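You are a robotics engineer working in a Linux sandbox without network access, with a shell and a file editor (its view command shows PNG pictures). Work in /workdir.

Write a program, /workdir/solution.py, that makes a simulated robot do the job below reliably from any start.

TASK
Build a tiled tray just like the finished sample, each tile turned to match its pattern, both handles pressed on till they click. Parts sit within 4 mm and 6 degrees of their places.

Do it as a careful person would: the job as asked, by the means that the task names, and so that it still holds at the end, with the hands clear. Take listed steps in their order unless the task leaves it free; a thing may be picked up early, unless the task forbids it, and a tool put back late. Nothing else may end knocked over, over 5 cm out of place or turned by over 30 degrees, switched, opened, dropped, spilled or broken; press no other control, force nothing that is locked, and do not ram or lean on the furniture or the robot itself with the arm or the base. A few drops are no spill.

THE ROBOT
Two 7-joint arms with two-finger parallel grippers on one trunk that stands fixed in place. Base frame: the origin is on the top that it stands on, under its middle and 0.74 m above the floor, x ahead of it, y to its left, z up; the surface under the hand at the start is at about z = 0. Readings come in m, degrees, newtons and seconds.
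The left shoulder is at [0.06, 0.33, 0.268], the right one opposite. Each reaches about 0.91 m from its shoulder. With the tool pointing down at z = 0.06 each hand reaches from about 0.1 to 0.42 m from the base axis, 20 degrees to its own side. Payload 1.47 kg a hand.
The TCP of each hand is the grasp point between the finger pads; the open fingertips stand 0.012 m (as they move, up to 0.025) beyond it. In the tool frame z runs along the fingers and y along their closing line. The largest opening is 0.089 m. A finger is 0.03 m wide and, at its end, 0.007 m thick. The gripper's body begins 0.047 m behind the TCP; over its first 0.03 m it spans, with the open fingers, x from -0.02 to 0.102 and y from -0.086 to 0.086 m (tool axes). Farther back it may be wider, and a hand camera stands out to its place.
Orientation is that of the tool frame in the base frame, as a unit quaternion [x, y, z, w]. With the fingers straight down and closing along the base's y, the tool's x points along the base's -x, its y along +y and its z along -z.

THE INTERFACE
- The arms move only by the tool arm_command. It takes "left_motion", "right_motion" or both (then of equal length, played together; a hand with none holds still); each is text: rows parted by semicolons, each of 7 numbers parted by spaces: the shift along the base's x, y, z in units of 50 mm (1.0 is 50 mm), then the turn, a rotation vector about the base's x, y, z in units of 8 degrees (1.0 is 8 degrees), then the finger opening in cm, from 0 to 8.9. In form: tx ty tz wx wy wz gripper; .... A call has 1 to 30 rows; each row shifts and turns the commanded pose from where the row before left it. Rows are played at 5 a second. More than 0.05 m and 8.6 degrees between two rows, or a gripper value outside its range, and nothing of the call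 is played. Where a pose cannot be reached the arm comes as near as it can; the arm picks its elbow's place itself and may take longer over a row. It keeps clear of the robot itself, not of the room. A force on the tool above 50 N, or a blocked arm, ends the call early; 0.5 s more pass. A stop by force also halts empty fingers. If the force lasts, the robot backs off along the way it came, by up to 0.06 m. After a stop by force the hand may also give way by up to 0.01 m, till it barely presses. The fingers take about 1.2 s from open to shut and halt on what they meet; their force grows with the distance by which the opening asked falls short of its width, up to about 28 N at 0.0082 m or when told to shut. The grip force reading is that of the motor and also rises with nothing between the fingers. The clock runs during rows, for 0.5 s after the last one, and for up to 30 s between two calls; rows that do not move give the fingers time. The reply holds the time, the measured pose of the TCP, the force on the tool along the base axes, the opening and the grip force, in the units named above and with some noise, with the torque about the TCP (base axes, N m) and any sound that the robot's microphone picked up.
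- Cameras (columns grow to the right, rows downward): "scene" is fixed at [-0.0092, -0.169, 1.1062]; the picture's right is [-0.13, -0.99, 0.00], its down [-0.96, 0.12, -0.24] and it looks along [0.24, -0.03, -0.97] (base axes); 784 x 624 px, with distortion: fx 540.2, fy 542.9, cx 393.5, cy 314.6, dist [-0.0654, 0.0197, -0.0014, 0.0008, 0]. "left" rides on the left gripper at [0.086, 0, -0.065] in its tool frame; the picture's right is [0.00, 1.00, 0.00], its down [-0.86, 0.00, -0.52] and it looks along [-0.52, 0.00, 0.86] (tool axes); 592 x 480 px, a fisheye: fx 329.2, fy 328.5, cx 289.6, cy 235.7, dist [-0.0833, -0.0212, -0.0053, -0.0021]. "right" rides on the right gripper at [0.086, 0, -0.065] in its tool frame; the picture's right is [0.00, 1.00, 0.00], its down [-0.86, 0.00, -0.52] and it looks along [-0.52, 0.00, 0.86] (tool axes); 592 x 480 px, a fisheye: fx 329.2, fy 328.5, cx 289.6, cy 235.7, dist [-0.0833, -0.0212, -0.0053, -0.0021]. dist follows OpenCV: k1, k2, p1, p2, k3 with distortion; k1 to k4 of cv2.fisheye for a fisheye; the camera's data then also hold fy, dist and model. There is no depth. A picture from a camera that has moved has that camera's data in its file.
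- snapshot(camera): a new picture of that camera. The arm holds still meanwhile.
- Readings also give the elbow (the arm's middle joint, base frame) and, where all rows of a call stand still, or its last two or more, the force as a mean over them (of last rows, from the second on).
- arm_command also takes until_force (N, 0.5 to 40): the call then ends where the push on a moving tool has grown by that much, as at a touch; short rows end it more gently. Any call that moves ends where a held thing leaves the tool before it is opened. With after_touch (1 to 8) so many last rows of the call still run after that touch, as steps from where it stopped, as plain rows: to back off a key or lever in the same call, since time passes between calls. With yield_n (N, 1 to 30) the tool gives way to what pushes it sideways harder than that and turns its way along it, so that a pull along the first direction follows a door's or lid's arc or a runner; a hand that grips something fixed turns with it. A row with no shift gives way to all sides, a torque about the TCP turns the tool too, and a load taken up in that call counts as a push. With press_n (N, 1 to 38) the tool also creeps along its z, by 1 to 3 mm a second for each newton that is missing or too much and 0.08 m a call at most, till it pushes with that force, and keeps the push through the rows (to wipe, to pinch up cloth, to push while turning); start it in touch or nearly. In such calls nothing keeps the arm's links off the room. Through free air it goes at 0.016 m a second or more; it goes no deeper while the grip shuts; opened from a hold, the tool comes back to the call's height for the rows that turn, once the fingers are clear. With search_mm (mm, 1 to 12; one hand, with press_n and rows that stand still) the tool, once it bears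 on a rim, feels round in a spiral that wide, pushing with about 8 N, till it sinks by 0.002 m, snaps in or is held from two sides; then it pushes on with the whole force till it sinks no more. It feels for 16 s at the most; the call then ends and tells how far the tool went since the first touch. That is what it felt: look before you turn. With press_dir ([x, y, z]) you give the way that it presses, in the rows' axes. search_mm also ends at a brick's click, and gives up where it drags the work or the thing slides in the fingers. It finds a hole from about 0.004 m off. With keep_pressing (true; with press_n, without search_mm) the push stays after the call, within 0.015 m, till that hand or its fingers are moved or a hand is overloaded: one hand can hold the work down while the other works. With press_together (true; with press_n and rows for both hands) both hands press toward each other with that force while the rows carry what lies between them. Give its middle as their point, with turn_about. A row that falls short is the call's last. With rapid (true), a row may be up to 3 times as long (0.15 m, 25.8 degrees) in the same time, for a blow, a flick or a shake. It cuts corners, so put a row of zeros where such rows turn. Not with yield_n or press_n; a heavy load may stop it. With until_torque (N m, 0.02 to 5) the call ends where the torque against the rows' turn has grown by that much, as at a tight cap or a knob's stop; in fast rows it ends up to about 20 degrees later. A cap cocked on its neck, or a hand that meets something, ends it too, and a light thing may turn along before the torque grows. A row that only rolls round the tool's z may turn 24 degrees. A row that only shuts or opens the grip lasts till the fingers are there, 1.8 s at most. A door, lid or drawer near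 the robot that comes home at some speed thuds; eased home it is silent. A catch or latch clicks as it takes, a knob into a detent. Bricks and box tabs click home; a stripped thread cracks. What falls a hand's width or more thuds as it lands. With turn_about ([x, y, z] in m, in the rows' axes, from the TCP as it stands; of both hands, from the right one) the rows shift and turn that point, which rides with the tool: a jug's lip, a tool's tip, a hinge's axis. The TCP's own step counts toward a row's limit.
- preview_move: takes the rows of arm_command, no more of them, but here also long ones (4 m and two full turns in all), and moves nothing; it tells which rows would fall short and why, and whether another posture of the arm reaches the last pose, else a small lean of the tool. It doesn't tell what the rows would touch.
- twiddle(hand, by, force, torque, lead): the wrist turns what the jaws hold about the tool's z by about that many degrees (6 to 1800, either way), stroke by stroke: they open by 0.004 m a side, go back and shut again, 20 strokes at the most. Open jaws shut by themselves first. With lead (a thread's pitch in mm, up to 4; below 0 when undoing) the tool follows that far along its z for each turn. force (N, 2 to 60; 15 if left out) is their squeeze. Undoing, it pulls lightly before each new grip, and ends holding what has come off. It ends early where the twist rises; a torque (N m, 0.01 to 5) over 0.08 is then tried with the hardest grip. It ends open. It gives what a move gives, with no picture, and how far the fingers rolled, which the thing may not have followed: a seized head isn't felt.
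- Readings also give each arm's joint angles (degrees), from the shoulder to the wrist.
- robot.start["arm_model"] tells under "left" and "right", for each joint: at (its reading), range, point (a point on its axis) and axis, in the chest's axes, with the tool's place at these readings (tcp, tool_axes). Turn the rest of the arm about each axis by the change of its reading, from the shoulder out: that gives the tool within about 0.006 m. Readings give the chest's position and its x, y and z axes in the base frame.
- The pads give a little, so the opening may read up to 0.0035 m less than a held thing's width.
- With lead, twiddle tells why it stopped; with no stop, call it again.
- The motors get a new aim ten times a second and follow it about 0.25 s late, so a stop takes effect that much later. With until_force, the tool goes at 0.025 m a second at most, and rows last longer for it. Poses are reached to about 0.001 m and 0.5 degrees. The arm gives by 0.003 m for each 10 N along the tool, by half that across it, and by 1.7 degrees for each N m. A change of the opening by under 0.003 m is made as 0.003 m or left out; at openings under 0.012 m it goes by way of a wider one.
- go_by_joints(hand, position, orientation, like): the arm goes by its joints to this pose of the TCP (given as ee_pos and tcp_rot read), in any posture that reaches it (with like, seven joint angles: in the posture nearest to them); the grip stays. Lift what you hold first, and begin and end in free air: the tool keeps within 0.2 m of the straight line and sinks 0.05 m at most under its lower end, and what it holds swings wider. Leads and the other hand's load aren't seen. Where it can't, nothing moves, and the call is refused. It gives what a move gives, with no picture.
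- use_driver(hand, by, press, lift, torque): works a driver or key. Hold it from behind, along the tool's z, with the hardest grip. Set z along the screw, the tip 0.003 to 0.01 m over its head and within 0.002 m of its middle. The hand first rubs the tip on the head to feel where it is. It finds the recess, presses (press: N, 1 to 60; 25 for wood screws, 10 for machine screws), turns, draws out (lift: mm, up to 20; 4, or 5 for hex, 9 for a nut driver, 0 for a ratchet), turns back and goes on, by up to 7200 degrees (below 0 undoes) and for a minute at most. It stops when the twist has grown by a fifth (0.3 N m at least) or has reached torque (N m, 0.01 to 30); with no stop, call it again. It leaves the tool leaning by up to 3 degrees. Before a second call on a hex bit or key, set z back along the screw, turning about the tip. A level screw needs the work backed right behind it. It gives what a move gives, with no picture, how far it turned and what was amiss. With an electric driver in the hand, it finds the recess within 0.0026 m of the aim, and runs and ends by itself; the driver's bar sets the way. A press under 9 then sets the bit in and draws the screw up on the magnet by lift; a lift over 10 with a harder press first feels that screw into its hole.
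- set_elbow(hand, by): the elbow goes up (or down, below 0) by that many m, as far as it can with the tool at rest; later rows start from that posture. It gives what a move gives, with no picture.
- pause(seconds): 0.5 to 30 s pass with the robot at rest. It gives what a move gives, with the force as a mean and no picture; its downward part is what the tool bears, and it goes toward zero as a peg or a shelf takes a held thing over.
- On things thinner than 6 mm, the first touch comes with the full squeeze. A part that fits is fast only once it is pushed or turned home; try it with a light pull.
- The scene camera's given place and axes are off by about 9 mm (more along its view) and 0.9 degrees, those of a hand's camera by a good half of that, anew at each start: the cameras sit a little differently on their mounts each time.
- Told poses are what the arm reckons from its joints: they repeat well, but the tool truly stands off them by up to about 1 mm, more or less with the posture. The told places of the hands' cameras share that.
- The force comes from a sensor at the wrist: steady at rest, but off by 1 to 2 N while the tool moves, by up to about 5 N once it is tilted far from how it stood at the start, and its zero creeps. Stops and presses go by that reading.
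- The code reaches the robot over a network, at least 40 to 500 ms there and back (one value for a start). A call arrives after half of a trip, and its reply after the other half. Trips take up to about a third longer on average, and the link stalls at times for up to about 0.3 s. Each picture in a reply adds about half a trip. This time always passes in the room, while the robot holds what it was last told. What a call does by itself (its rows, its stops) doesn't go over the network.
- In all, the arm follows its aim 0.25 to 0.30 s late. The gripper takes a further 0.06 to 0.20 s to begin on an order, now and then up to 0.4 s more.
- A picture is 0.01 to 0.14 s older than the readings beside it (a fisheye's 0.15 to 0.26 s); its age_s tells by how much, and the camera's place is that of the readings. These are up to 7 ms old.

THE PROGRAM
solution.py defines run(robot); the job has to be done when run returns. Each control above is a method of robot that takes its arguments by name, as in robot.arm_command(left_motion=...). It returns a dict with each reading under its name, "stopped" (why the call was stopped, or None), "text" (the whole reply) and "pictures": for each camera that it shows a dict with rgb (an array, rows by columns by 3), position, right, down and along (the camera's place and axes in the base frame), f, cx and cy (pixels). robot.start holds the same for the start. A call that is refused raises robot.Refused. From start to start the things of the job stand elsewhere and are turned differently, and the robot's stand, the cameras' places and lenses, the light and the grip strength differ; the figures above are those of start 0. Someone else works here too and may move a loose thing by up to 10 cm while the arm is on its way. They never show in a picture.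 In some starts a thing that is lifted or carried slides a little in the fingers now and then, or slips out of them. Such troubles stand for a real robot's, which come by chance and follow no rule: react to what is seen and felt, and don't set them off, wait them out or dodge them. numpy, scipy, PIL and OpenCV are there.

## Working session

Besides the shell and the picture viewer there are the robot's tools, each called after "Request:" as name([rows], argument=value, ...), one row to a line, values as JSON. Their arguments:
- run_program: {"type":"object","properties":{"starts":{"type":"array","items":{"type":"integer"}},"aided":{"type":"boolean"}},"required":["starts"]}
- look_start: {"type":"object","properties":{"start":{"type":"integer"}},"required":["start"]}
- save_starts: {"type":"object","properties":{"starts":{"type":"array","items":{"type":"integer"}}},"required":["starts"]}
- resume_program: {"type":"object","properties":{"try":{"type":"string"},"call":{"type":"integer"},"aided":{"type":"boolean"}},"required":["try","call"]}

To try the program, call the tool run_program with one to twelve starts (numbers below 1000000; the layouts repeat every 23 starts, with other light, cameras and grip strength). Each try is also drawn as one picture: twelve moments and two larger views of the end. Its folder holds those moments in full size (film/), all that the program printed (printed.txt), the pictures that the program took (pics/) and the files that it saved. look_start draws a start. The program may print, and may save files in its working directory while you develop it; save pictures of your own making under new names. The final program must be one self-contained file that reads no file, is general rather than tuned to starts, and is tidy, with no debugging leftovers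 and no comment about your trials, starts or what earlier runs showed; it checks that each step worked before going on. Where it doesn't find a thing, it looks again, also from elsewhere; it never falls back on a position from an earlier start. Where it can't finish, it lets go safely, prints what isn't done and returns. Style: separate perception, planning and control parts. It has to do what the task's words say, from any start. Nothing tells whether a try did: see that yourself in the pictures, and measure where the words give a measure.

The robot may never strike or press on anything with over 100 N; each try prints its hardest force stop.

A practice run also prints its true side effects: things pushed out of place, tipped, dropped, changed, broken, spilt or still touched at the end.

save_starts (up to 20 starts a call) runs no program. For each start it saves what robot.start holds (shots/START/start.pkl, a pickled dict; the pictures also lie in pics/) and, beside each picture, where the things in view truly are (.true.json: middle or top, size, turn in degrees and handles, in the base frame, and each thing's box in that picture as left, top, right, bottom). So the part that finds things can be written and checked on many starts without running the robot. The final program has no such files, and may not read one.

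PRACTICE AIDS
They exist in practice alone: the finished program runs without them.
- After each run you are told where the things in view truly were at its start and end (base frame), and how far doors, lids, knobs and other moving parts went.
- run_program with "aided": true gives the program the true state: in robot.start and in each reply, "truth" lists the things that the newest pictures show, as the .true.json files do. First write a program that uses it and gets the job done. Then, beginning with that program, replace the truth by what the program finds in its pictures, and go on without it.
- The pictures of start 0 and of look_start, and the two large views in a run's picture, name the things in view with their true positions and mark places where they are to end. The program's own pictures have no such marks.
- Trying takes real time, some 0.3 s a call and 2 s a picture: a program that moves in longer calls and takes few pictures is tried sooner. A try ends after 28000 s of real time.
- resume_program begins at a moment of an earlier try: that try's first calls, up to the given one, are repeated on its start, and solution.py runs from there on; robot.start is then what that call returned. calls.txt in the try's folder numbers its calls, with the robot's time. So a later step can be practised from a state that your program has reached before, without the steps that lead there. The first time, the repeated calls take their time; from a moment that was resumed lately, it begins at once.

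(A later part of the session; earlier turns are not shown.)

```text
   #4 t13 go_ r p[362.3 -69.9 128.6] q[ 25  -5  16 140   0  45 107] F[0.4, 0.2, 0.5] w88.7/0 offlike 0  
   #5 t14 go_ r p[289.4  55.   94.1] q[ 52   8   7 132  -1  41  90] F[0.4, 0.3, 0.1] w88.7/0 offlike 2  
   #6 snap
   #7 t17 go_ r p[303.3   3.9  93.6] q[ 43   2  11 139  -1  39  -6] F[0.1, 0.1, 0.0] w88.7/0 offlike 10  
   #8 snap
   #9 t20 go_ r p[353.7  18.1  93.9] q[  53    9   -3  130    1   41 -101] F[0.1, 0.2, 0.2] w88.7/0 offlike 7  
   #10 snap
   #11 t22 go_ r p[353.8  54.4  94.4] q[  47   14    6  124   -2   43 -156] F[0.3, 0.0, -0.2] w88.7/0 offlike 0  
   #12 snap
   #13 t28 go_ r p[295.6  81.  132.5] q[ 73  14  -8 116 -12  60 132] F[-0.1, -0.2, 0.1] w88.7/0 offlike 1  
   #14 snap
   #15 t31 go_ r p[321.3  35.5 198.2] q[ 52  -2   2 124   0  58  25] F[0.1, 0.3, 0.0] w88.7/0 offlike 13  
   #16 snap
right (np.float64(0.5134430527504077), 60, array([-0.0037,  0.0014, -0.0035, -0.0007,  0.006 , -0.012 ,  0.0004]))
   #17 t43 go_ r p[ 199.9 -162.   274. ] q[ 58 -42   1 143  -7  91 149] F[0.3, -0.1, -0.3] w88.7/0 offlike 2  
   #18 snap
   #19 t45 go_ r p[ 404.5 -229.6  274.8] q[ 20 -23  -3 132  -1  71 137] F[0.4, 0.4, -0.3] w88.7/0 offlike 2  
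   #20 snap
   #21 t47 go_ r p[ 422.9 -466.5  275.8] q[-10 -17  -9 127  -3  71 132] F[0.3, 0.4, -0.1] w88.7/0 offlike 1  
   #22 snap
   #23 t51 go_ r p[ 399.6 -637.   274.2] q[-36 -14  -4 128  -8  52  24] F[0.2, 0.0, 0.0] w88.7/0 offlike 1  
   #24 snap
   #25 t53 go_ r p[ 165.1 -699.3  275.7] q[-65 -18  -8 127  -2  71 -12] F[0.3, 0.3, -0.2] w88.7/0 offlike 1  
   #26 snap
   #27 t55 go_ r p[ 227.2 -467.7  275. ] q[-43 -55   2 151   2  84 -12] F[-0.2, -0.1, 0.1] w88.7/0 offlike 0  
   #28 snap
   #29 t56 arm r p[ 227.4 -467.9  275.2] q[-43 -54   2 150   2  84 -12] F[0.2, 0.4, -0.2] w62.0/0   
   #30 snap
   #31 t58 arm r p[ 227.5 -467.9  275.1] q[-43 -54   2 150   2  84 -12] F[-0.1, 0.3, 0.0] w30.0/0   
   #32 snap
   #33 t59 arm r p[ 227.5 -467.9  275.1] q[-43 -54   2 150   2  84 -12] F[0.1, 0.2, -0.1] w16.0/0   
   #34 snap
   #35 t60 arm r p[ 227.5 -467.9  275. ] q[-43 -54   2 150   2  84 -12] F[0.1, -0.1, -0.2] w0.0/22   
   #36 snap
cpu 15

start 19: the program ran to its end; ended at 121 s after 67 calls; force stops 0; side effects: none; picture: runs/005_start19/film.png
truly, at the start (base frame, m): tray bottom middle [0.295, -0.083, 0.02], turned 79.0 degrees; corner tile middle [0.285, 0.248, 0.013], turned -87.0 degrees; border tile middle [0.2, 0.248, 0.013], turned -4.0 degrees; border tile middle [0.464, 0.244, 0.013], turned -176.0 degrees; corner tile middle [0.455, 0.335, 0.013], turned -2.0 degrees; border tile middle [0.37, 0.335, 0.013], turned -91.0 degrees; flower tile middle [0.286, 0.157, 0.013], turned 2.0 degrees; flower tile middle [0.37, 0.248, 0.013], turned 3.0 degrees; border tile middle [0.206, 0.338, 0.013], turned -99.0 degrees; corner tile middle [0.285, 0.335, 0.013], turned 1.0 degrees; border tile middle [0.202, 0.158, 0.013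], turned 87.0 degrees; border tile middle [0.455, 0.161, 0.013], turned -177.0 degrees; corner tile middle [0.37, 0.161, 0.013], turned 3.0 degrees; long rail middle [0.113, 0.013, 0.01], turned 86.0 degrees; short rail middle [0.23, -0.282, 0.01], turned 0.0 degrees; long rail middle [0.484, -0.168, 0.01], turned 99.0 degrees
truly, at the end (base frame, m): tray bottom middle [0.295, -0.083, 0.02], turned 79.0 degrees; corner tile middle [0.285, 0.248, 0.013], turned -87.0 degrees; border tile middle [0.2, 0.248, 0.013], turned -4.0 degrees; border tile middle [0.464, 0.244, 0.013], turned -176.0 degrees; corner tile middle [0.455, 0.335, 0.013], turned -2.0 degrees; border tile middle [0.37, 0.335, 0.013], turned -91.0 degrees; flower tile middle [0.286, 0.157, 0.013], turned 2.0 degrees; flower tile middle [0.37, 0.248, 0.013], turned 3.0 degrees; border tile middle [0.206, 0.338, 0.013], turned -99.0 degrees; corner tile middle [0.285, 0.335, 0.013], turned 1.0 degrees; border tile middle [0.202, 0.158, 0.013], turned 87.0 degrees; border tile middle [0.455, 0.161, 0.013], turned -177.0 degrees; corner tile middle [0.37, 0.161, 0.013], turned 3.0 degrees; long rail middle [0.113, 0.013, 0.01], turned 86.0 degrees; short rail middle [0.23, -0.282, 0.01], turned 0.0 degrees; long rail middle [0.484, -0.168, 0.01], turned 99.0 degrees
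 l p[200.1 244.1  87.3] q[  92  -26  -46  161  152  -41 -113] F[0.0, -0.3, -0.2] w62.0/0   
   #33 t68 go_ l p[387.4 228.7 234.7] q[  18  -25   -1  140    0   65 -107] F[0.0, -0.4, 0.0] w62.0/0 offlike 1  
   #34 t71 go_ l p[161.6 611.9 299.8] q[-67 -35  -3 137  -2  79 -89] F[0.1, -0.2, -0.1] w62.0/0 offlike 3  
   #35 t73 go_ r p[ 394.1 -408.9  234.4] q[-14 -25   1 140   0  65 -65] F[0.2, 0.1, -0.3] w88.7/0 offlike 1  
   #36 t75 go_ r p[259.7 103.3  93.4] q[ 62  13   3 125  -1  42   6] F[0.0, -0.3, -0.2] w88.7/0 offlike 1  
   #37 snap
   #38 t78 go_ r p[311.1 116.8  93.7] q[ 60  18   0 117   0  45 -89] F[-0.2, -0.3, -0.2] w88.7/0 offlike 3  
   #39 snap
   #40 t83 go_ r p[246.8 153.2  94.2] q[ 78  19 -10 116   5  45  96] F[0.0, -0.2, -0.3] w88.7/0 offlike 1  
   #41 snap
   #42 t86 go_ r p[279.1 172.1  93.9] q[ 68  24  -1 108   1  48 156] F[0.1, -0.4, -0.1] w88.7/0 offlike 0  
   #43 snap
   #44 t90 go_ r p[268.7 117.1 141.4] q[ 56  10  10 119  -2  50   6] F[0.2, -0.2, -0.2] w88.7/0 offlike 4  
   #45 snap
   #46 t93 go_ r p[279.8 134.1 198. ] q[ 52  10  13 110  -2  60 -84] F[0.0, -0.3, -0.1] w88.7/0 offlike 4  
   #47 snap
right (np.float64(0.22083688453244327), 30, array([ 0.0031, -0.003 , -0.001 , -0.0058,  0.0096, -0.0113,  0.    ]))
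   #48 t102 go_ r p[215.6  21.1 275.3] q[ 63 -18   2 127   1  71   6] F[0.5, -0.2, -0.2] w88.7/0 offlike 3  
   #49 snap
   #50 t103 go_ r p[385.1 -27.1 274. ] q[ 49 -17  -4 131  -6  52  18] F[0.2, 0.4, -0.3] w88.7/0 offlike 1  
   #51 snap
   #52 t106 go_ r p[ 477.6 -239.4  275.4] q[ 11 -10   1 120   0  70 -18] F[0.2, -0.3, -0.1] w88.7/0 offlike 0  
   #53 snap
   #54 t108 go_ r p[ 448.1 -459.4  275.4] q[-14 -13  -4 123  -1  70 -48] F[0.3, -0.1, -0.3] w88.7/0 offlike 2  
   #55 snap
   #56 t111 go_ r p[ 177.8 -491.8  275.4] q[-54 -59   0 152   0  86 -24] F[0.2, -0.1, -0.5] w88.7/0 offlike 0  
   #57 snap
   #58 t115 go_ r p[ 235.3 -276.2  274.1] q[   8  -51   -2  148    8   95 -143] F[-0.1, -0.5, 0.2] w88.7/0 offlike 1  
   #59 snap
   #60 t116 arm r p[ 235.3 -276.4  273.9] q[   8  -51   -2  148    8   95 -143] F[-0.2, -0.5, 0.3] w62.0/0   
   #61 snap
   #62 t118 arm r p[ 235.3 -276.4  273.9] q[   8  -51   -2  148    8   95 -143] F[-0.2, -0.5, 0.4] w30.1/0   
   #63 snap
   #64 t120 arm r p[ 235.3 -276.4  273.9] q[   8  -51   -2  148    8   95 -143] F[-0.1, -0.3, 0.2] w16.1/0   
   #65 snap
   #66 t121 arm r p[ 235.3 -276.4  273.9] q[   8  -51   -2  148    8   95 -143] F[-0.2, -0.6, 0.4] w0.0/23   
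   #67 snap
cpu 22

start 20: the program ran to its end; ended at 60 s after 36 calls; force stops 0; side effects: none; picture: runs/005_start20/film.png
truly, at the start (base frame, m): tray bottom middle [0.416, -0.407, 0.02], turned -84.0 degrees; corner tile middle [0.285, -0.152, 0.013], turned -87.0 degrees; border tile middle [0.202, -0.154, 0.013], turned -9.0 degrees; border tile middle [0.455, -0.152, 0.013], turned -180.0 degrees; corner tile middle [0.455, -0.065, 0.013], turned -2.0 degrees; border tile middle [0.37, -0.065, 0.013], turned -94.0 degrees; flower tile middle [0.285, -0.239, 0.013], turned 0.0 degrees; flower tile middle [0.37, -0.152, 0.013], turned 3.0 degrees; border tile middle [0.2, -0.065, 0.013], turned -92.0 degrees; corner tile middle [0.285, -0.065, 0.013], turned 1.0 degrees; border tile middle [0.206, -0.239, 0.013], turned 88.0 degrees; border tile middle [0.455, -0.239, 0.013], turned -177.0 degrees; corner tile middle [0.37, -0.239, 0.013], turned 3.0 degrees; long rail middle [0.404, -0.628, 0.01], turned -177.0 degrees; short rail middle [0.11, -0.482, 0.01], turned 115.0 degrees; long rail middle [0.234, -0.51, 0.01], turned -103.0 degrees
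truly, at the end (base frame, m): tray bottom middle [0.416, -0.407, 0.02], turned -84.0 degrees; corner tile middle [0.285, -0.152, 0.013], turned -87.0 degrees; border tile middle [0.202, -0.154, 0.013], turned -9.0 degrees; border tile middle [0.455, -0.152, 0.013], turned -180.0 degrees; corner tile middle [0.455, -0.065, 0.013], turned -2.0 degrees; border tile middle [0.37, -0.065, 0.013], turned -94.0 degrees; flower tile middle [0.285, -0.239, 0.013], turned 0.0 degrees; flower tile middle [0.37, -0.152, 0.013], turned 3.0 degrees; border tile middle [0.2, -0.065, 0.013], turned -92.0 degrees; corner tile middle [0.285, -0.065, 0.013], turned 1.0 degrees; border tile middle [0.206, -0.239, 0.013], turned 88.0 degrees; border tile middle [0.455, -0.239, 0.013], turned -177.0 degrees; corner tile middle [0.37, -0.239, 0.013], turned 3.0 degrees; long rail middle [0.404, -0.628, 0.01], turned -177.0 degrees; short rail middle [0.11, -0.482, 0.01], turned 115.0 degrees; long rail middle [0.234, -0.51, 0.01], turned -103.0 degrees
   #1 t4 go_ l p[ 311.9 -169.6  254.6] q[  52   17   13   92   -4   72 -114] F[0.0, 0.3, -0.1] w88.9/0 offlike 0  
   #2 snap
rack [ 0.33   -0.1562  0.017 ]
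   #3 t9 go_ l p[448.1  95.4 302.9] q[  21   -5   10  110    0   75 -108] F[0.3, 0.1, 0.2] w88.9/0 offlike 1  
   #4 t11 go_ l p[162.5 612.2 300.2] q[-67 -35  -2 136  -1  79 -88] F[0.1, 0.0, 0.1] w88.9/0 offlike 3  
   #5 t14 go_ r p[363.5 -96.8  94. ] q[ 16  -4  22 145   2  38 126] F[-0.2, 0.1, -0.4] w88.9/0 offlike 3  
   #6 snap
   #7 t17 go_ r p[ 326.1 -134.5   93.7] q[ 34 -13   2 156   1  37  36] F[-0.1, -0.2, -0.2] w88.9/0 offlike 1  
   #8 snap
   #9 t19 go_ r p[ 364.  -171.9   93.9] q[ 40 -11 -13 153  -4  38 -60] F[-0.2, 0.0, -0.3] w88.9/0 offlike 2  
   #10 snap
   #11 t22 go_ r p[ 400.7 -134.8   94.1] q[  42   -2  -12  144   -1   38 -150] F[-0.2, -0.2, -0.1] w88.9/0 offlike 7  
   #12 snap
   #13 t29 go_ r p[ 363.7 -113.6  141.3] q[ 36 -11   0 144   0  47 125] F[0.0, 0.0, 0.0] w88.9/0 offlike 3  
   #14 snap
   #15 t31 go_ r p[ 362.8 -135.   198.3] q[ 43 -20 -10 142  -4  58  36] F[0.0, 0.1, -0.6] w88.9/0 offlike 0  
   #16 snap
right (np.float64(0.21177185244832614), 48, array([-0.008 ,  0.0009, -0.0057, -0.0033,  0.002 , -0.0003, -0.    ]))
   #17 t42 go_ r p[ 234.9 -386.1  274.5] q[ -9 -51   2 148  -7  94 142] F[0.0, -0.4, -0.5] w88.9/0 offlike 3  
   #18 snap
   #19 t44 go_ r p[ 404.7 -433.4  275.4] q[-21 -23   4 131   1  72 102] F[-0.3, 0.2, -0.3] w88.9/0 offlike 0  
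   #20 snap
   #21 t47 go_ r p[ 450.2 -614.7  274.1] q[-25  -5  -5 118 -15  60  66] F[0.1, 0.3, -0.1] w88.9/0 offlike 2  
   #22 snap
   #23 t49 go_ r p[ 421.1 -834.1  274.2] q[-48  19  -4  89  -9  61  42] F[-0.2, -0.1, -0.3] w88.9/0 offlike 1  
   #24 snap
   #25 t51 go_ r p[ 123.3 -890.6  275.8] q[-80  17  -4  87   1  76  66] F[-0.3, 0.0, -0.2] w88.9/0 offlike 2  
   #26 snap
   #27 t54 go_ r p[ 215.6 -683.3  275.7] q[-68 -18   2 127   1  70  -7] F[-0.1, 0.0, -0.3] w88.9/0 offlike 3  
   #28 snap
   #29 t56 arm r p[ 215.7 -683.3  275.7] q[-68 -18   2 127   1  70  -7] F[-0.1, 0.0, -0.3] w61.9/0   
   #30 snap
   #31 t57 arm r p[ 215.7 -683.3  275.6] q[-68 -18   2 127   1  70  -7] F[-0.1, 0.1, -0.3] w30.1/0   
   #32 snap
   #33 t59 arm r p[ 215.7 -683.3  275.6] q[-68 -18   2 127   1  70  -7] F[-0.1, 0.1, -0.3] w16.1/0   
   #34 snap
   #35 t60 arm r p[ 215.7 -683.3  275.5] q[-68 -18   2 127   1  70  -7] F[-0.1, 0.1, -0.3] w0.0/22   
   #36 snap
cpu 14

start 21: the program ran to its end; ended at 123 s after 67 calls; force stops 0; side effects: none; picture: runs/005_start21/film.png
truly, at the start (base frame, m): tray bottom middle [0.251, 0.079, 0.02], turned 31.0 degrees; corner tile middle [0.285, 0.348, 0.013], turned -87.0 degrees; border tile middle [0.2, 0.348, 0.013], turned -4.0 degrees; border tile middle [0.455, 0.348, 0.013], turned -180.0 degrees; corner tile middle [0.455, 0.435, 0.013], turned -2.0 degrees; border tile middle [0.37, 0.435, 0.013], turned -91.0 degrees; flower tile middle [0.291, 0.262, 0.013], turned 2.0 degrees; flower tile middle [0.37, 0.348, 0.013], turned 3.0 degrees; border tile middle [0.204, 0.431, 0.013], turned -96.0 degrees; corner tile middle [0.285, 0.435, 0.013], turned 1.0 degrees; border tile middle [0.2, 0.261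, 0.013], turned 93.0 degrees; border tile middle [0.455, 0.261, 0.013], turned -177.0 degrees; corner tile middle [0.37, 0.261, 0.013], turned 3.0 degrees; long rail middle [0.235, -0.119, 0.01], turned -2.0 degrees; short rail middle [0.446, -0.176, 0.01], turned -4.0 degrees; long rail middle [0.485, -0.438, 0.01], turned -178.0 degrees
truly, at the end (base frame, m): tray bottom middle [0.251, 0.079, 0.02], turned 31.0 degrees; corner tile middle [0.285, 0.348, 0.013], turned -87.0 degrees; border tile middle [0.2, 0.348, 0.013], turned -4.0 degrees; border tile middle [0.455, 0.348, 0.013], turned -180.0 degrees; corner tile middle [0.455, 0.435, 0.013], turned -2.0 degrees; border tile middle [0.37, 0.435, 0.013], turned -91.0 degrees; flower tile middle [0.291, 0.262, 0.013], turned 2.0 degrees; flower tile middle [0.37, 0.348, 0.013], turned 3.0 degrees; border tile middle [0.204, 0.431, 0.013], turned -96.0 degrees; corner tile middle [0.285, 0.435, 0.013], turned 1.0 degrees; border tile middle [0.2, 0.261, 0.013], turned 93.0 degrees; border tile middle [0.455, 0.261, 0.013], turned -177.0 degrees; corner tile middle [0.37, 0.261, 0.013], turned 3.0 degrees; long rail middle [0.235, -0.119, 0.01], turned -2.0 degrees; short rail middle [0.446, -0.176, 0.01], turned -4.0 degrees; long rail middle [0.485, -0.438, 0.01], turned -178.0 degrees
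   88.1] q[ 88 -26 -44 162 152 -42 -17] F[0.1, -0.1, -0.7] w62.1/0   
   #33 t70 go_ l p[390.  239.2 234. ] q[ 16 -25   0 140   0  65 -13] F[0.3, -0.5, -0.4] w62.1/0 offlike 0  
   #34 t73 go_ l p[162.2 612.2 300. ] q[-68 -36  -2 137  -1  79   1] F[-0.3, 0.1, 0.1] w62.1/0 offlike 2  
   #35 t75 go_ r p[ 402.3 -326.   234. ] q[ -2 -25   3 140   0  65 -75] F[0.1, 0.2, -0.4] w89.0/0 offlike 1  
   #36 t77 go_ r p[285.2 175.3  81.9] q[ 50  21  14 122   4  25 -30] F[0.1, 0.1, -0.4] w89.0/0 offlike 1  
   #37 snap
   #38 t80 go_ r p[322.9 231.3  93.9] q[  62   37    4   88   -3   55 -113] F[0.0, 0.3, -0.4] w89.0/0 offlike 2  
   #39 snap
   #40 t85 go_ r p[269.5 231.2 100.7] q[61 37  5 86 12 64 60] F[-0.2, 0.1, -0.3] w89.0/0 offlike 1  
   #41 snap
   #42 t88 go_ r p[285.4 247.6 100.7] q[ 67  28   0 105  10  33 150] F[0.0, 0.4, -0.3] w89.0/0 offlike 1  
   #43 snap
   #44 t93 go_ r p[285.4 179.4 132.1] q[ 69  15  -5 119  14  33 -36] F[0.0, 0.7, -0.5] w89.0/0 offlike 0  
   #45 snap
   #46 t96 go_ r p[333.2 231.5 191.4] q[  52   40   12   66    5   81 -120] F[-0.3, 0.2, -0.2] w89.0/0 offlike 2  
   #47 snap
right (np.float64(0.2517633312467034), 31, array([-0.0021,  0.001 , -0.0053, -0.0005,  0.0031,  0.0023,  0.0003]))
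   #48 t103 go_ r p[235.1 113.  274.5] q[  46   11   20   96    5   86 -145] F[0.0, -0.1, 0.0] w89.0/0 offlike 5  
   #49 snap
   #50 t106 go_ r p[388.   93.  275.2] q[  41   12   13   95   -2   74 -126] F[0.0, 0.2, -0.5] w89.0/0 offlike 0  
   #51 snap
   #52 t108 go_ r p[ 484.1 -177.9  274.3] q[  17    3   -3  104   11   83 -138] F[-0.1, -0.2, -0.1] w89.0/0 offlike 2  
   #53 snap
   #54 t111 go_ r p[ 420.6 -345.2  275.3] q[  5 -23  -7 132  -3  71 -90] F[0.1, 0.3, -0.4] w89.0/0 offlike 0  
   #55 snap
   #56 t113 go_ r p[ 170.5 -411.4  273.7] q[ -29  -59   -9  150   -1  102 -153] F[-0.1, 0.0, -0.5] w89.0/0 offlike 4  
   #57 snap
   #58 t116 go_ r p[ 240.6 -157.7  274.2] q[  27  -36    7  139   12   89 -150] F[-0.3, -0.3, -0.2] w89.0/0 offlike 0  
   #59 snap
   #60 t118 arm r p[ 240.5 -157.7  274.2] q[  27  -36    7  139   12   89 -150] F[0.0, -0.2, -0.3] w62.1/0   
   #61 snap
   #62 t120 arm r p[ 240.5 -157.7  274.2] q[  27  -36    7  139   12   89 -150] F[0.0, -0.3, -0.4] w30.1/0   
   #63 snap
   #64 t122 arm r p[ 240.9 -158.1  274.1] q[  27  -36    6  139   12   89 -150] F[0.0, -0.2, -0.2] w16.0/0   
   #65 snap
   #66 t123 arm r p[ 240.9 -158.1  274. ] q[  27  -36    6  139   12   89 -150] F[0.0, -0.1, -0.3] w0.0/23   
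   #67 snap
cpu 20

start 6: the program ran to its end; ended at 78 s after 37 calls; force stops 0; side effects: none; picture: runs/005_start6/film.png
truly, at the start (base frame, m): tray bottom middle [0.265, -0.338, 0.02], turned -78.0 degrees; corner tile middle [0.285, -0.052, 0.013], turned -87.0 degrees; border tile middle [0.204, -0.049, 0.013], turned 1.0 degrees; border tile middle [0.464, -0.045, 0.013], turned -175.0 degrees; corner tile middle [0.458, 0.034, 0.013], turned 0.0 degrees; border tile middle [0.37, 0.035, 0.013], turned -91.0 degrees; flower tile middle [0.285, -0.139, 0.013], turned 0.0 degrees; flower tile middle [0.37, -0.052, 0.013], turned 3.0 degrees; border tile middle [0.209, 0.033, 0.013], turned -94.0 degrees; corner tile middle [0.288, 0.034, 0.013], turned 6.0 degrees; border tile middle [0.2, -0.139, 0.013], turned 93.0 degrees; border tile middle [0.451, -0.141, 0.013], turned -173.0 degrees; corner tile middle [0.37, -0.139, 0.013], turned 3.0 degrees; long rail middle [0.255, -0.537, 0.01], turned 0.0 degrees; short rail middle [0.303, -0.643, 0.01], turned 0.0 degrees; long rail middle [0.313, -0.578, 0.01], turned -2.0 degrees
truly, at the end (base frame, m): tray bottom middle [0.265, -0.338, 0.02], turned -78.0 degrees; corner tile middle [0.285, -0.052, 0.013], turned -87.0 degrees; border tile middle [0.204, -0.049, 0.013], turned 1.0 degrees; border tile middle [0.464, -0.045, 0.013], turned -175.0 degrees; corner tile middle [0.458, 0.034, 0.013], turned 0.0 degrees; border tile middle [0.37, 0.035, 0.013], turned -91.0 degrees; flower tile middle [0.285, -0.139, 0.013], turned 0.0 degrees; flower tile middle [0.37, -0.052, 0.013], turned 3.0 degrees; border tile middle [0.209, 0.033, 0.013], turned -94.0 degrees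; corner tile middle [0.288, 0.034, 0.013], turned 6.0 degrees; border tile middle [0.2, -0.139, 0.013], turned 93.0 degrees; border tile middle [0.451, -0.141, 0.013], turned -173.0 degrees; corner tile middle [0.37, -0.139, 0.013], turned 3.0 degrees; long rail middle [0.255, -0.537, 0.01], turned 0.0 degrees; short rail middle [0.303, -0.643, 0.01], turned 0.0 degrees; long rail middle [0.313, -0.578, 0.01], turned -2.0 degrees
    6   82 -132] F[-0.2, -0.3, 0.1] w88.8/0 offlike 1  
   #2 snap
rack [ 0.33   -0.0587  0.017 ]
   #3 t10 go_ l p[486.9 175.5 302.1] q[  13   -5    8  110   -1   75 -120] F[-0.1, -0.2, 0.4] w88.8/0 offlike 9  
   #4 t14 go_ l p[163.2 612.3 299.8] q[-66 -35  -3 136  -1  79 -88] F[-0.1, -0.3, 0.4] w88.8/0 offlike 4  
   #5 t17 go_ r p[ 371.8 -471.6  230.3] q[-35 -25  13 140   0  65  37] F[0.8, -0.3, -0.1] w88.8/0 offlike 1  
   #6 t20 go_ r p[340.4 -63.3  94.1] q[ 13  -3  31 145   2  38 -18] F[0.3, -0.1, -0.2] w88.8/0 offlike 2  
   #7 snap
   #8 t24 go_ r p[390.4 -48.5  94. ] q[  23    6   17  135   -2   40 -108] F[0.5, 0.1, 0.0] w88.8/0 offlike 3  
   #9 snap
   #10 t31 go_ r p[357.8   7.2  94.2] q[ 49   8   0 132   0  40 138] F[0.4, -0.2, -0.5] w88.8/0 offlike 3  
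   #11 snap
   #12 t33 go_ r p[309.5  -2.2  82.1] q[ 53   4   5 140 -25  38 108] F[0.3, -0.4, -0.1] w88.8/0 offlike 3  
   #13 snap
   #14 t38 go_ r p[331.8 -75.4 131.9] q[ 48 -18  -6 158   6  27 -24] F[0.1, -0.3, -0.1] w88.8/0 offlike 0  
   #15 snap
   #16 t41 go_ r p[358.9 -30.8 197.7] q[  67   -7  -21  130   -3   57 -102] F[0.2, -0.4, -0.2] w88.8/0 offlike 4  
   #17 snap
right (np.float64(0.21570172813903837), 55, array([-0.0024, -0.002 ,  0.0047, -0.0059,  0.0008, -0.0075, -0.0005]))
   #18 t52 go_ r p[ 234.5 -329.1  273.8] q[   7  -51  -10  147    0   96 -149] F[0.3, -0.3, -0.1] w88.8/0 offlike 2  
   #19 snap
   #20 t54 go_ r p[ 392.1 -292.5  275.1] q[   5  -28    1  135    1   73 -144] F[0.1, 0.1, -0.7] w88.8/0 offlike 1  
   #21 snap
   #22 t57 go_ r p[ 450.6 -526.2  275.1] q[  -4   -8  -21  118   -3   70 -114] F[0.5, -0.1, -0.2] w88.8/0 offlike 1  
   #23 snap
   #24 t60 go_ r p[ 435.6 -751.2  275.5] q[ -48   17    0   87    0   76 -108] F[0.5, -0.2, 0.0] w88.8/0 offlike 1  
   #25 snap
   #26 t64 go_ r p[ 166.8 -806.6  275.7] q[-56   2 -22 106   1  71 -18] F[0.3, -0.2, -0.5] w88.8/0 offlike 3  
   #27 snap
   #28 t67 go_ r p[ 216.4 -586.7  276.1] q[-59 -35   0 140   0  75   1] F[0.3, -0.1, -0.2] w88.8/0 offlike 2  
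   #29 snap
   #30 t70 arm r p[ 216.5 -586.6  276. ] q[-59 -35   0 141   0  75   1] F[0.4, -0.2, -0.3] w62.0/0   
   #31 snap
   #32 t73 arm r p[ 215.2 -586.5  275.1] q[-59 -36   0 141   0  75   1] F[0.7, -0.3, -0.3] w30.0/0   
   #33 snap
   #34 t75 arm r p[ 215.4 -586.4  275.8] q[-59 -36   0 141   0  75   1] F[0.1, -0.4, -0.6] w16.0/0   
   #35 snap
   #36 t77 arm r p[ 215.3 -586.3  275.8] q[-59 -36   0 141   0  75   1] F[0.4, -0.4, -0.5] w0.0/23   
   #37 snap
cpu 14

start 8: the program ran to its end; ended at 119 s after 67 calls; force stops 0; side effects: none; picture: runs/005_start8/film.png
truly, at the start (base frame, m): tray bottom middle [0.325, -0.055, 0.02], turned 166.0 degrees; corner tile middle [0.285, 0.248, 0.013], turned -87.0 degrees; border tile middle [0.197, 0.24, 0.013], turned 8.0 degrees; border tile middle [0.455, 0.248, 0.013], turned -180.0 degrees; corner tile middle [0.458, 0.334, 0.013], turned -1.0 degrees; border tile middle [0.37, 0.335, 0.013], turned -91.0 degrees; flower tile middle [0.285, 0.161, 0.013], turned 0.0 degrees; flower tile middle [0.371, 0.243, 0.013], turned 7.0 degrees; border tile middle [0.197, 0.341, 0.013], turned -93.0 degrees; corner tile middle [0.285, 0.335, 0.013], turned 1.0 degrees; border tile middle [0.2, 0.161, 0.013], turned 93.0 degrees; border tile middle [0.455, 0.161, 0.013], turned -177.0 degrees; corner tile middle [0.369, 0.163, 0.013], turned 8.0 degrees; long rail middle [0.128, -0.217, 0.01], turned -10.0 degrees; short rail middle [0.372, -0.212, 0.01], turned -4.0 degrees; long rail middle [0.437, -0.267, 0.01], turned 5.0 degrees
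truly, at the end (base frame, m): tray bottom middle [0.325, -0.055, 0.02], turned 166.0 degrees; corner tile middle [0.285, 0.248, 0.013], turned -87.0 degrees; border tile middle [0.197, 0.24, 0.013], turned 8.0 degrees; border tile middle [0.455, 0.248, 0.013], turned -180.0 degrees; corner tile middle [0.458, 0.334, 0.013], turned -1.0 degrees; border tile middle [0.37, 0.335, 0.013], turned -91.0 degrees; flower tile middle [0.285, 0.161, 0.013], turned 0.0 degrees; flower tile middle [0.371, 0.243, 0.013], turned 7.0 degrees; border tile middle [0.197, 0.341, 0.013], turned -93.0 degrees; corner tile middle [0.285, 0.335, 0.013], turned 1.0 degrees; border tile middle [0.2, 0.161, 0.013], turned 93.0 degrees; border tile middle [0.455, 0.161, 0.013], turned -177.0 degrees; corner tile middle [0.369, 0.163, 0.013], turned 8.0 degrees; long rail middle [0.128, -0.217, 0.01], turned -10.0 degrees; short rail middle [0.372, -0.212, 0.01], turned -4.0 degrees; long rail middle [0.437, -0.267, 0.01], turned 5.0 degrees
810584054))
   #32 t63 arm l p[189.  243.8  88.7] q[ 95 -29 -45 163 150 -42 -95] F[0.0, 0.0, -0.2] w61.9/0   
   #33 t67 go_ l p[382.1 212.7 233.9] q[ 21 -25  -1 140   0  65 -94] F[-0.1, 0.2, 0.0] w61.9/0 offlike 1  
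   #34 t70 go_ l p[162.2 611.8 300.2] q[-67 -35  -2 136  -1  79 -89] F[-0.1, 0.2, -0.4] w61.9/0 offlike 3  
   #35 t72 go_ r p[ 393.4 -408.6  234. ] q[-14 -25   1 140   1  65 -66] F[0.3, -0.6, -0.2] w88.9/0 offlike 1  
   #36 t75 go_ r p[261.1 108.5  94.2] q[ 63  13   2 124  -1  42   6] F[0.5, 0.0, -0.3] w88.9/0 offlike 0  
   #37 snap
   #38 t78 go_ r p[311.8 121.8  93.9] q[ 61  19   0 116   0  45 -89] F[0.8, -0.1, 0.0] w88.9/0 offlike 3  
   #39 snap
   #40 t83 go_ r p[247.3 158.8  94.1] q[ 62  20   8 115  -4  46 102] F[0.3, 0.2, 0.3] w88.9/0 offlike 1  
   #41 snap
   #42 t85 go_ r p[279.8 177.8  94.2] q[ 69  25  -2 107   2  48 156] F[0.6, 0.1, -0.1] w88.9/0 offlike 1  
   #43 snap
   #44 t89 go_ r p[269.6 121.8 141. ] q[ 58  11   8 118  -2  51   6] F[0.2, -0.2, -0.1] w88.9/0 offlike 3  
   #45 snap
   #46 t92 go_ r p[280.7 140.  197.9] q[ 54  11  12 109  -3  60 -83] F[0.0, -0.4, -0.3] w88.9/0 offlike 5  
   #47 snap
right (np.float64(0.19597024449742115), 28, array([-0.0008,  0.0002,  0.0012, -0.004 ,  0.0068, -0.0015, -0.    ]))
   #48 t100 go_ r p[172.9  15.1 275.3] q[ 70 -22   1 131   0  71 -79] F[0.2, -0.1, -0.2] w88.9/0 offlike 2  
   #49 snap
   #50 t103 go_ r p[400.4 -35.5 274.5] q[ 46 -16  -6 130   4  52 -23] F[0.7, -0.1, -0.2] w88.9/0 offlike 3  
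   #51 snap
   #52 t105 go_ r p[ 450.  -219.1  275.6] q[ 26 -14  -9 124  -2  70 -72] F[0.7, -0.6, 0.0] w88.9/0 offlike 1  
   #53 snap
   #54 t107 go_ r p[ 447.4 -454.8  275.8] q[-18 -14   0 123   0  70 -48] F[0.1, -0.1, 0.1] w88.9/0 offlike 1  
   #55 snap
   #56 t109 go_ r p[ 177.3 -485.5  275.8] q[-54 -60   0 152   1  87 -24] F[0.5, 0.1, 0.1] w88.9/0 offlike 0  
   #57 snap
   #58 t112 go_ r p[ 235.1 -270.   274.4] q[   7  -50    0  148    9   95 -144] F[0.3, 0.0, -0.2] w88.9/0 offlike 1  
   #59 snap
   #60 t114 arm r p[ 235.2 -270.1  274.4] q[   7  -50    0  148    9   95 -144] F[0.0, -0.1, -0.2] w61.9/0   
   #61 snap
   #62 t116 arm r p[ 235.2 -270.1  274.4] q[   7  -50    0  148    9   95 -144] F[0.4, 0.2, -0.1] w29.9/0   
   #63 snap
   #64 t117 arm r p[ 235.2 -270.1  274.4] q[   7  -50    0  148    9   95 -144] F[0.5, 0.0, -0.2] w15.8/0   
   #65 snap
   #66 t118 arm r p[ 235.2 -270.1  274.3] q[   7  -50    0  148    9   95 -144] F[0.6, -0.3, -0.1] w0.0/22   
   #67 snap
cpu 20

start 10: the program ran to its end; ended at 61 s after 37 calls; force stops 0; side effects: none; picture: runs/005_start10/film.png
truly, at the start (base frame, m): tray bottom middle [0.37, -0.492, 0.02], turned -137.0 degrees; corner tile middle [0.285, -0.152, 0.013], turned -87.0 degrees; border tile middle [0.209, -0.145, 0.013], turned -6.0 degrees; border tile middle [0.459, -0.154, 0.013], turned -173.0 degrees; corner tile middle [0.455, -0.065, 0.013], turned -2.0 degrees; border tile middle [0.372, -0.068, 0.013], turned -94.0 degrees; flower tile middle [0.285, -0.239, 0.013], turned 0.0 degrees; flower tile middle [0.37, -0.148, 0.013], turned 4.0 degrees; border tile middle [0.202, -0.064, 0.013], turned -95.0 degrees; corner tile middle [0.287, -0.064, 0.013], turned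 -1.0 degrees; border tile middle [0.2, -0.239, 0.013], turned 93.0 degrees; border tile middle [0.45, -0.241, 0.013], turned 177.0 degrees; corner tile middle [0.37, -0.239, 0.013], turned 3.0 degrees; long rail middle [0.122, -0.568, 0.01], turned -79.0 degrees; short rail middle [0.29, -0.723, 0.01], turned 177.0 degrees; long rail middle [0.344, -0.673, 0.01], turned -3.0 degrees
truly, at the end (base frame, m): tray bottom middle [0.37, -0.492, 0.02], turned -137.0 degrees; corner tile middle [0.285, -0.152, 0.013], turned -87.0 degrees; border tile middle [0.209, -0.145, 0.013], turned -6.0 degrees; border tile middle [0.459, -0.154, 0.013], turned -173.0 degrees; corner tile middle [0.455, -0.065, 0.013], turned -2.0 degrees; border tile middle [0.372, -0.068, 0.013], turned -94.0 degrees; flower tile middle [0.285, -0.239, 0.013], turned 0.0 degrees; flower tile middle [0.37, -0.148, 0.013], turned 4.0 degrees; border tile middle [0.202, -0.064, 0.013], turned -95.0 degrees; corner tile middle [0.287, -0.064, 0.013], turned -1.0 degrees; border tile middle [0.2, -0.239, 0.013], turned 93.0 degrees; border tile middle [0.45, -0.241, 0.013], turned 177.0 degrees; corner tile middle [0.37, -0.239, 0.013], turned 3.0 degrees; long rail middle [0.122, -0.568, 0.01], turned -79.0 degrees; short rail middle [0.29, -0.723, 0.01], turned 177.0 degrees; long rail middle [0.344, -0.673, 0.01], turned -3.0 degrees
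 -6   71 -114] F[-0.1, -0.6, 0.1] w88.8/0 offlike 1  
   #2 snap
rack [ 0.33   -0.1467  0.017 ]
   #3 t9 go_ l p[447.1  93.5 301.4] q[  21   -5   11  110   -1   75 -107] F[-0.4, -0.5, -0.3] w88.8/0 offlike 9  
   #4 t13 go_ l p[162.9 611.9 299.8] q[-66 -36  -3 137  -2  79 -88] F[-0.1, -0.1, -0.3] w88.8/0 offlike 3  
   #5 t15 go_ r p[ 361.9 -492.2  233.9] q[-28 -25   0 140   0  65  31] F[-0.3, 0.0, 0.3] w88.8/0 offlike 0  
   #6 t17 go_ r p[ 344.5 -156.    94.1] q[ 25 -12   7 155   2  38 -30] F[0.0, -0.1, 0.3] w88.8/0 offlike 1  
   #7 snap
   #8 t20 go_ r p[ 395.3 -142.6   94.1] q[  31   -3   -2  145    0   38 -121] F[-0.6, 0.1, 0.5] w88.8/0 offlike 10  
   #9 snap
   #10 t24 go_ r p[ 330.4 -105.5   94.4] q[ 45  -9  -6 152  -2  37  71] F[-0.2, -0.2, 0.4] w88.8/0 offlike 6  
   #11 snap
   #12 t27 go_ r p[391.  -75.7  81.9] q[ 50  13 -11 125  -4  56 162] F[-0.7, -0.6, 0.3] w88.8/0 offlike 1  
   #13 snap
   #14 t32 go_ r p[ 352.5 -142.4  140.7] q[ 43 -17 -10 149  -4  47 -24] F[-0.2, -0.3, 0.4] w88.8/0 offlike 1  
   #15 snap
   #16 t34 go_ r p[ 364.4 -124.9  197.6] q[  41  -18   -6  140   -2   57 -114] F[-0.4, -0.2, 0.2] w88.8/0 offlike 0  
   #17 snap
right (np.float64(0.3522888340864837), 52, array([-0.0045, -0.0015,  0.0014, -0.0068, -0.0005,  0.0006, -0.0004]))
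   #18 t45 go_ r p[ 220.  -431.7  274. ] q[ -20  -48  -13  146   -2   95 -148] F[-0.1, -0.1, 0.3] w88.8/0 offlike 3  
   #19 snap
   #20 t46 go_ r p[ 404.9 -369.2  275.2] q[  -6  -25    0  133    0   72 -126] F[-0.6, -0.2, 0.0] w88.8/0 offlike 1  
   #21 snap
   #22 t50 go_ r p[ 414.6 -627.   274.5] q[-37 -13  -4 128   3  51 -12] F[-0.8, 0.0, -0.1] w88.8/0 offlike 0  
   #23 snap
   #24 t51 go_ r p[ 398.9 -832.7  274. ] q[-57  14   2  96  -2  55   5] F[-0.4, -0.8, 0.2] w88.8/0 offlike 3  
   #25 snap
   #26 t53 go_ r p[ 177.2 -882.5  275.2] q[-74  18  -4  87   2  76 -49] F[-0.4, 0.1, 0.5] w88.8/0 offlike 4  
   #27 snap
   #28 t55 go_ r p[ 216.1 -673.2  275.1] q[-65 -19   0 129   0  71  -5] F[-0.4, -0.3, 0.6] w88.8/0 offlike 2  
   #29 snap
   #30 t57 arm r p[ 215.8 -674.2  275.2] q[-65 -19   0 128   0  71  -6] F[-0.5, -0.5, 0.1] w62.0/0   
   #31 snap
   #32 t58 arm r p[ 215.8 -674.2  275.2] q[-65 -19   0 128   0  71  -6] F[-0.5, -0.6, 0.2] w30.0/0   
   #33 snap
   #34 t60 arm r p[ 215.8 -674.2  275.1] q[-65 -19   0 128   0  71  -6] F[-0.4, -0.5, 0.2] w16.0/0   
   #35 snap
   #36 t61 arm r p[ 215.8 -674.2  275.1] q[-65 -19   0 128   0  71  -6] F[-0.6, -0.6, 0.2] w0.0/23   
   #37 snap
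cpu 15

start 16: the program ran to its end; ended at 129 s after 67 calls; force stops 0; side effects: none; picture: runs/005_start16/film.png
truly, at the start (base frame, m): tray bottom middle [0.328, -0.015, 0.02], turned -7.0 degrees; corner tile middle [0.288, 0.25, 0.013], turned -86.0 degrees; border tile middle [0.2, 0.248, 0.013], turned -4.0 degrees; border tile middle [0.459, 0.248, 0.013], turned -179.0 degrees; corner tile middle [0.46, 0.331, 0.013], turned -2.0 degrees; border tile middle [0.37, 0.335, 0.013], turned -91.0 degrees; flower tile middle [0.285, 0.161, 0.013], turned 0.0 degrees; flower tile middle [0.37, 0.248, 0.013], turned 3.0 degrees; border tile middle [0.208, 0.332, 0.013], turned -94.0 degrees; corner tile middle [0.285, 0.335, 0.013], turned 1.0 degrees; border tile middle [0.196, 0.161, 0.013], turned 95.0 degrees; border tile middle [0.457, 0.163, 0.013], turned -176.0 degrees; corner tile middle [0.37, 0.161, 0.013], turned 3.0 degrees; long rail middle [0.21, -0.194, 0.01], turned -22.0 degrees; short rail middle [0.332, -0.332, 0.01], turned -6.0 degrees; long rail middle [0.46, -0.23, 0.01], turned 156.0 degrees
truly, at the end (base frame, m): tray bottom middle [0.328, -0.015, 0.02], turned -7.0 degrees; corner tile middle [0.288, 0.25, 0.013], turned -86.0 degrees; border tile middle [0.2, 0.248, 0.013], turned -4.0 degrees; border tile middle [0.459, 0.248, 0.013], turned -179.0 degrees; corner tile middle [0.46, 0.331, 0.013], turned -2.0 degrees; border tile middle [0.37, 0.335, 0.013], turned -91.0 degrees; flower tile middle [0.285, 0.161, 0.013], turned 0.0 degrees; flower tile middle [0.37, 0.248, 0.013], turned 3.0 degrees; border tile middle [0.208, 0.332, 0.013], turned -94.0 degrees; corner tile middle [0.285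, 0.335, 0.013], turned 1.0 degrees; border tile middle [0.196, 0.161, 0.013], turned 95.0 degrees; border tile middle [0.457, 0.163, 0.013], turned -176.0 degrees; corner tile middle [0.37, 0.161, 0.013], turned 3.0 degrees; long rail middle [0.21, -0.194, 0.01], turned -22.0 degrees; short rail middle [0.332, -0.332, 0.01], turned -6.0 degrees; long rail middle [0.46, -0.23, 0.01], turned 156.0 degrees
p[202.7 244.   88.6] q[  93  -26  -47  161  151  -41 -113] F[-0.1, 0.1, -0.1] w61.9/0   
   #33 t71 go_ l p[387.9 230.3 234. ] q[  18  -25   -1  140    0   65 -107] F[0.0, 0.1, 0.0] w61.9/0 offlike 1  
   #34 t74 go_ l p[162.1 612.  299.6] q[-67 -36  -3 137  -2  79 -89] F[0.0, 0.2, -0.3] w61.9/0 offlike 3  
   #35 t76 go_ r p[ 393.5 -409.2  234. ] q[-12 -25  -1 140   0  65 -65] F[-0.3, -0.1, -0.3] w88.8/0 offlike 1  
   #36 t79 go_ r p[261.3 102.8  94.2] q[ 61  12   4 126  -1  42   6] F[-0.3, -0.1, -0.1] w88.8/0 offlike 0  
   #37 snap
   #38 t83 go_ r p[311.3 117.   93.6] q[ 60  18   0 117   0  45 -89] F[-0.4, -0.1, -0.2] w88.8/0 offlike 2  
   #39 snap
   #40 t88 go_ r p[246.7 153.9  94. ] q[ 79  19 -10 116   5  45  96] F[0.1, 0.0, -0.4] w88.8/0 offlike 1  
   #41 snap
   #42 t91 go_ r p[278.7 172.1  93.5] q[ 68  24  -1 108   0  48 156] F[-0.3, -0.4, -0.2] w88.8/0 offlike 0  
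   #43 snap
   #44 t95 go_ r p[268.3 117.4 140.7] q[ 55  10  10 120  -2  50   7] F[-0.2, -0.5, -0.5] w88.8/0 offlike 4  
   #45 snap
   #46 t98 go_ r p[279.5 134.5 197.6] q[ 52  10  14 110  -3  60 -83] F[-0.3, -0.3, -0.1] w88.8/0 offlike 5  
   #47 snap
right (np.float64(0.16830529960779161), 28, array([ 0.0007, -0.0008,  0.0035, -0.0014, -0.0053,  0.0047,  0.    ]))
   #48 t107 go_ r p[215.8  20.8 275. ] q[ 63 -18   3 128   1  70   5] F[-0.1, 0.3, -0.1] w88.8/0 offlike 3  
   #49 snap
   #50 t108 go_ r p[384.8 -26.3 274.5] q[ 48 -17  -4 131  -6  52  18] F[-0.1, -0.1, 0.2] w88.8/0 offlike 1  
   #51 snap
   #52 t111 go_ r p[ 477.4 -239.3  275.6] q[ 11 -10   1 119   0  70 -18] F[-0.1, 0.1, -0.4] w88.8/0 offlike 0  
   #53 snap
   #54 t114 go_ r p[ 447.9 -460.2  275.2] q[-14 -13  -4 123  -1  70 -48] F[0.1, 0.0, 0.1] w88.8/0 offlike 1  
   #55 snap
   #56 t117 go_ r p[ 177.4 -491.8  275.3] q[-54 -59   0 152   0  86 -24] F[-0.2, -0.1, -0.2] w88.8/0 offlike 0  
   #57 snap
   #58 t120 go_ r p[ 235.2 -276.6  274.3] q[   8  -50   -2  148    8   95 -143] F[0.1, -0.2, 0.0] w88.8/0 offlike 1  
   #59 snap
   #60 t122 arm r p[ 235.2 -276.7  274.2] q[   8  -50   -2  148    8   95 -143] F[-0.1, -0.5, -0.2] w61.9/0   
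   #61 snap
   #62 t124 arm r p[ 235.2 -276.7  274.2] q[   8  -50   -2  148    8   95 -143] F[-0.1, -0.3, 0.0] w30.0/0   
   #63 snap
   #64 t126 arm r p[ 235.2 -276.7  274.1] q[   8  -50   -2  148    8   95 -143] F[0.0, -0.3, -0.1] w16.1/0   
   #65 snap
   #66 t128 arm r p[ 235.2 -276.7  274.1] q[   8  -50   -2  148    8   95 -143] F[0.0, -0.4, -0.1] w0.0/22   
   #67 snap
cpu 20

start 22: the program ran to its end; ended at 78 s after 37 calls; force stops 0; side effects: none; picture: runs/005_start22/film.png
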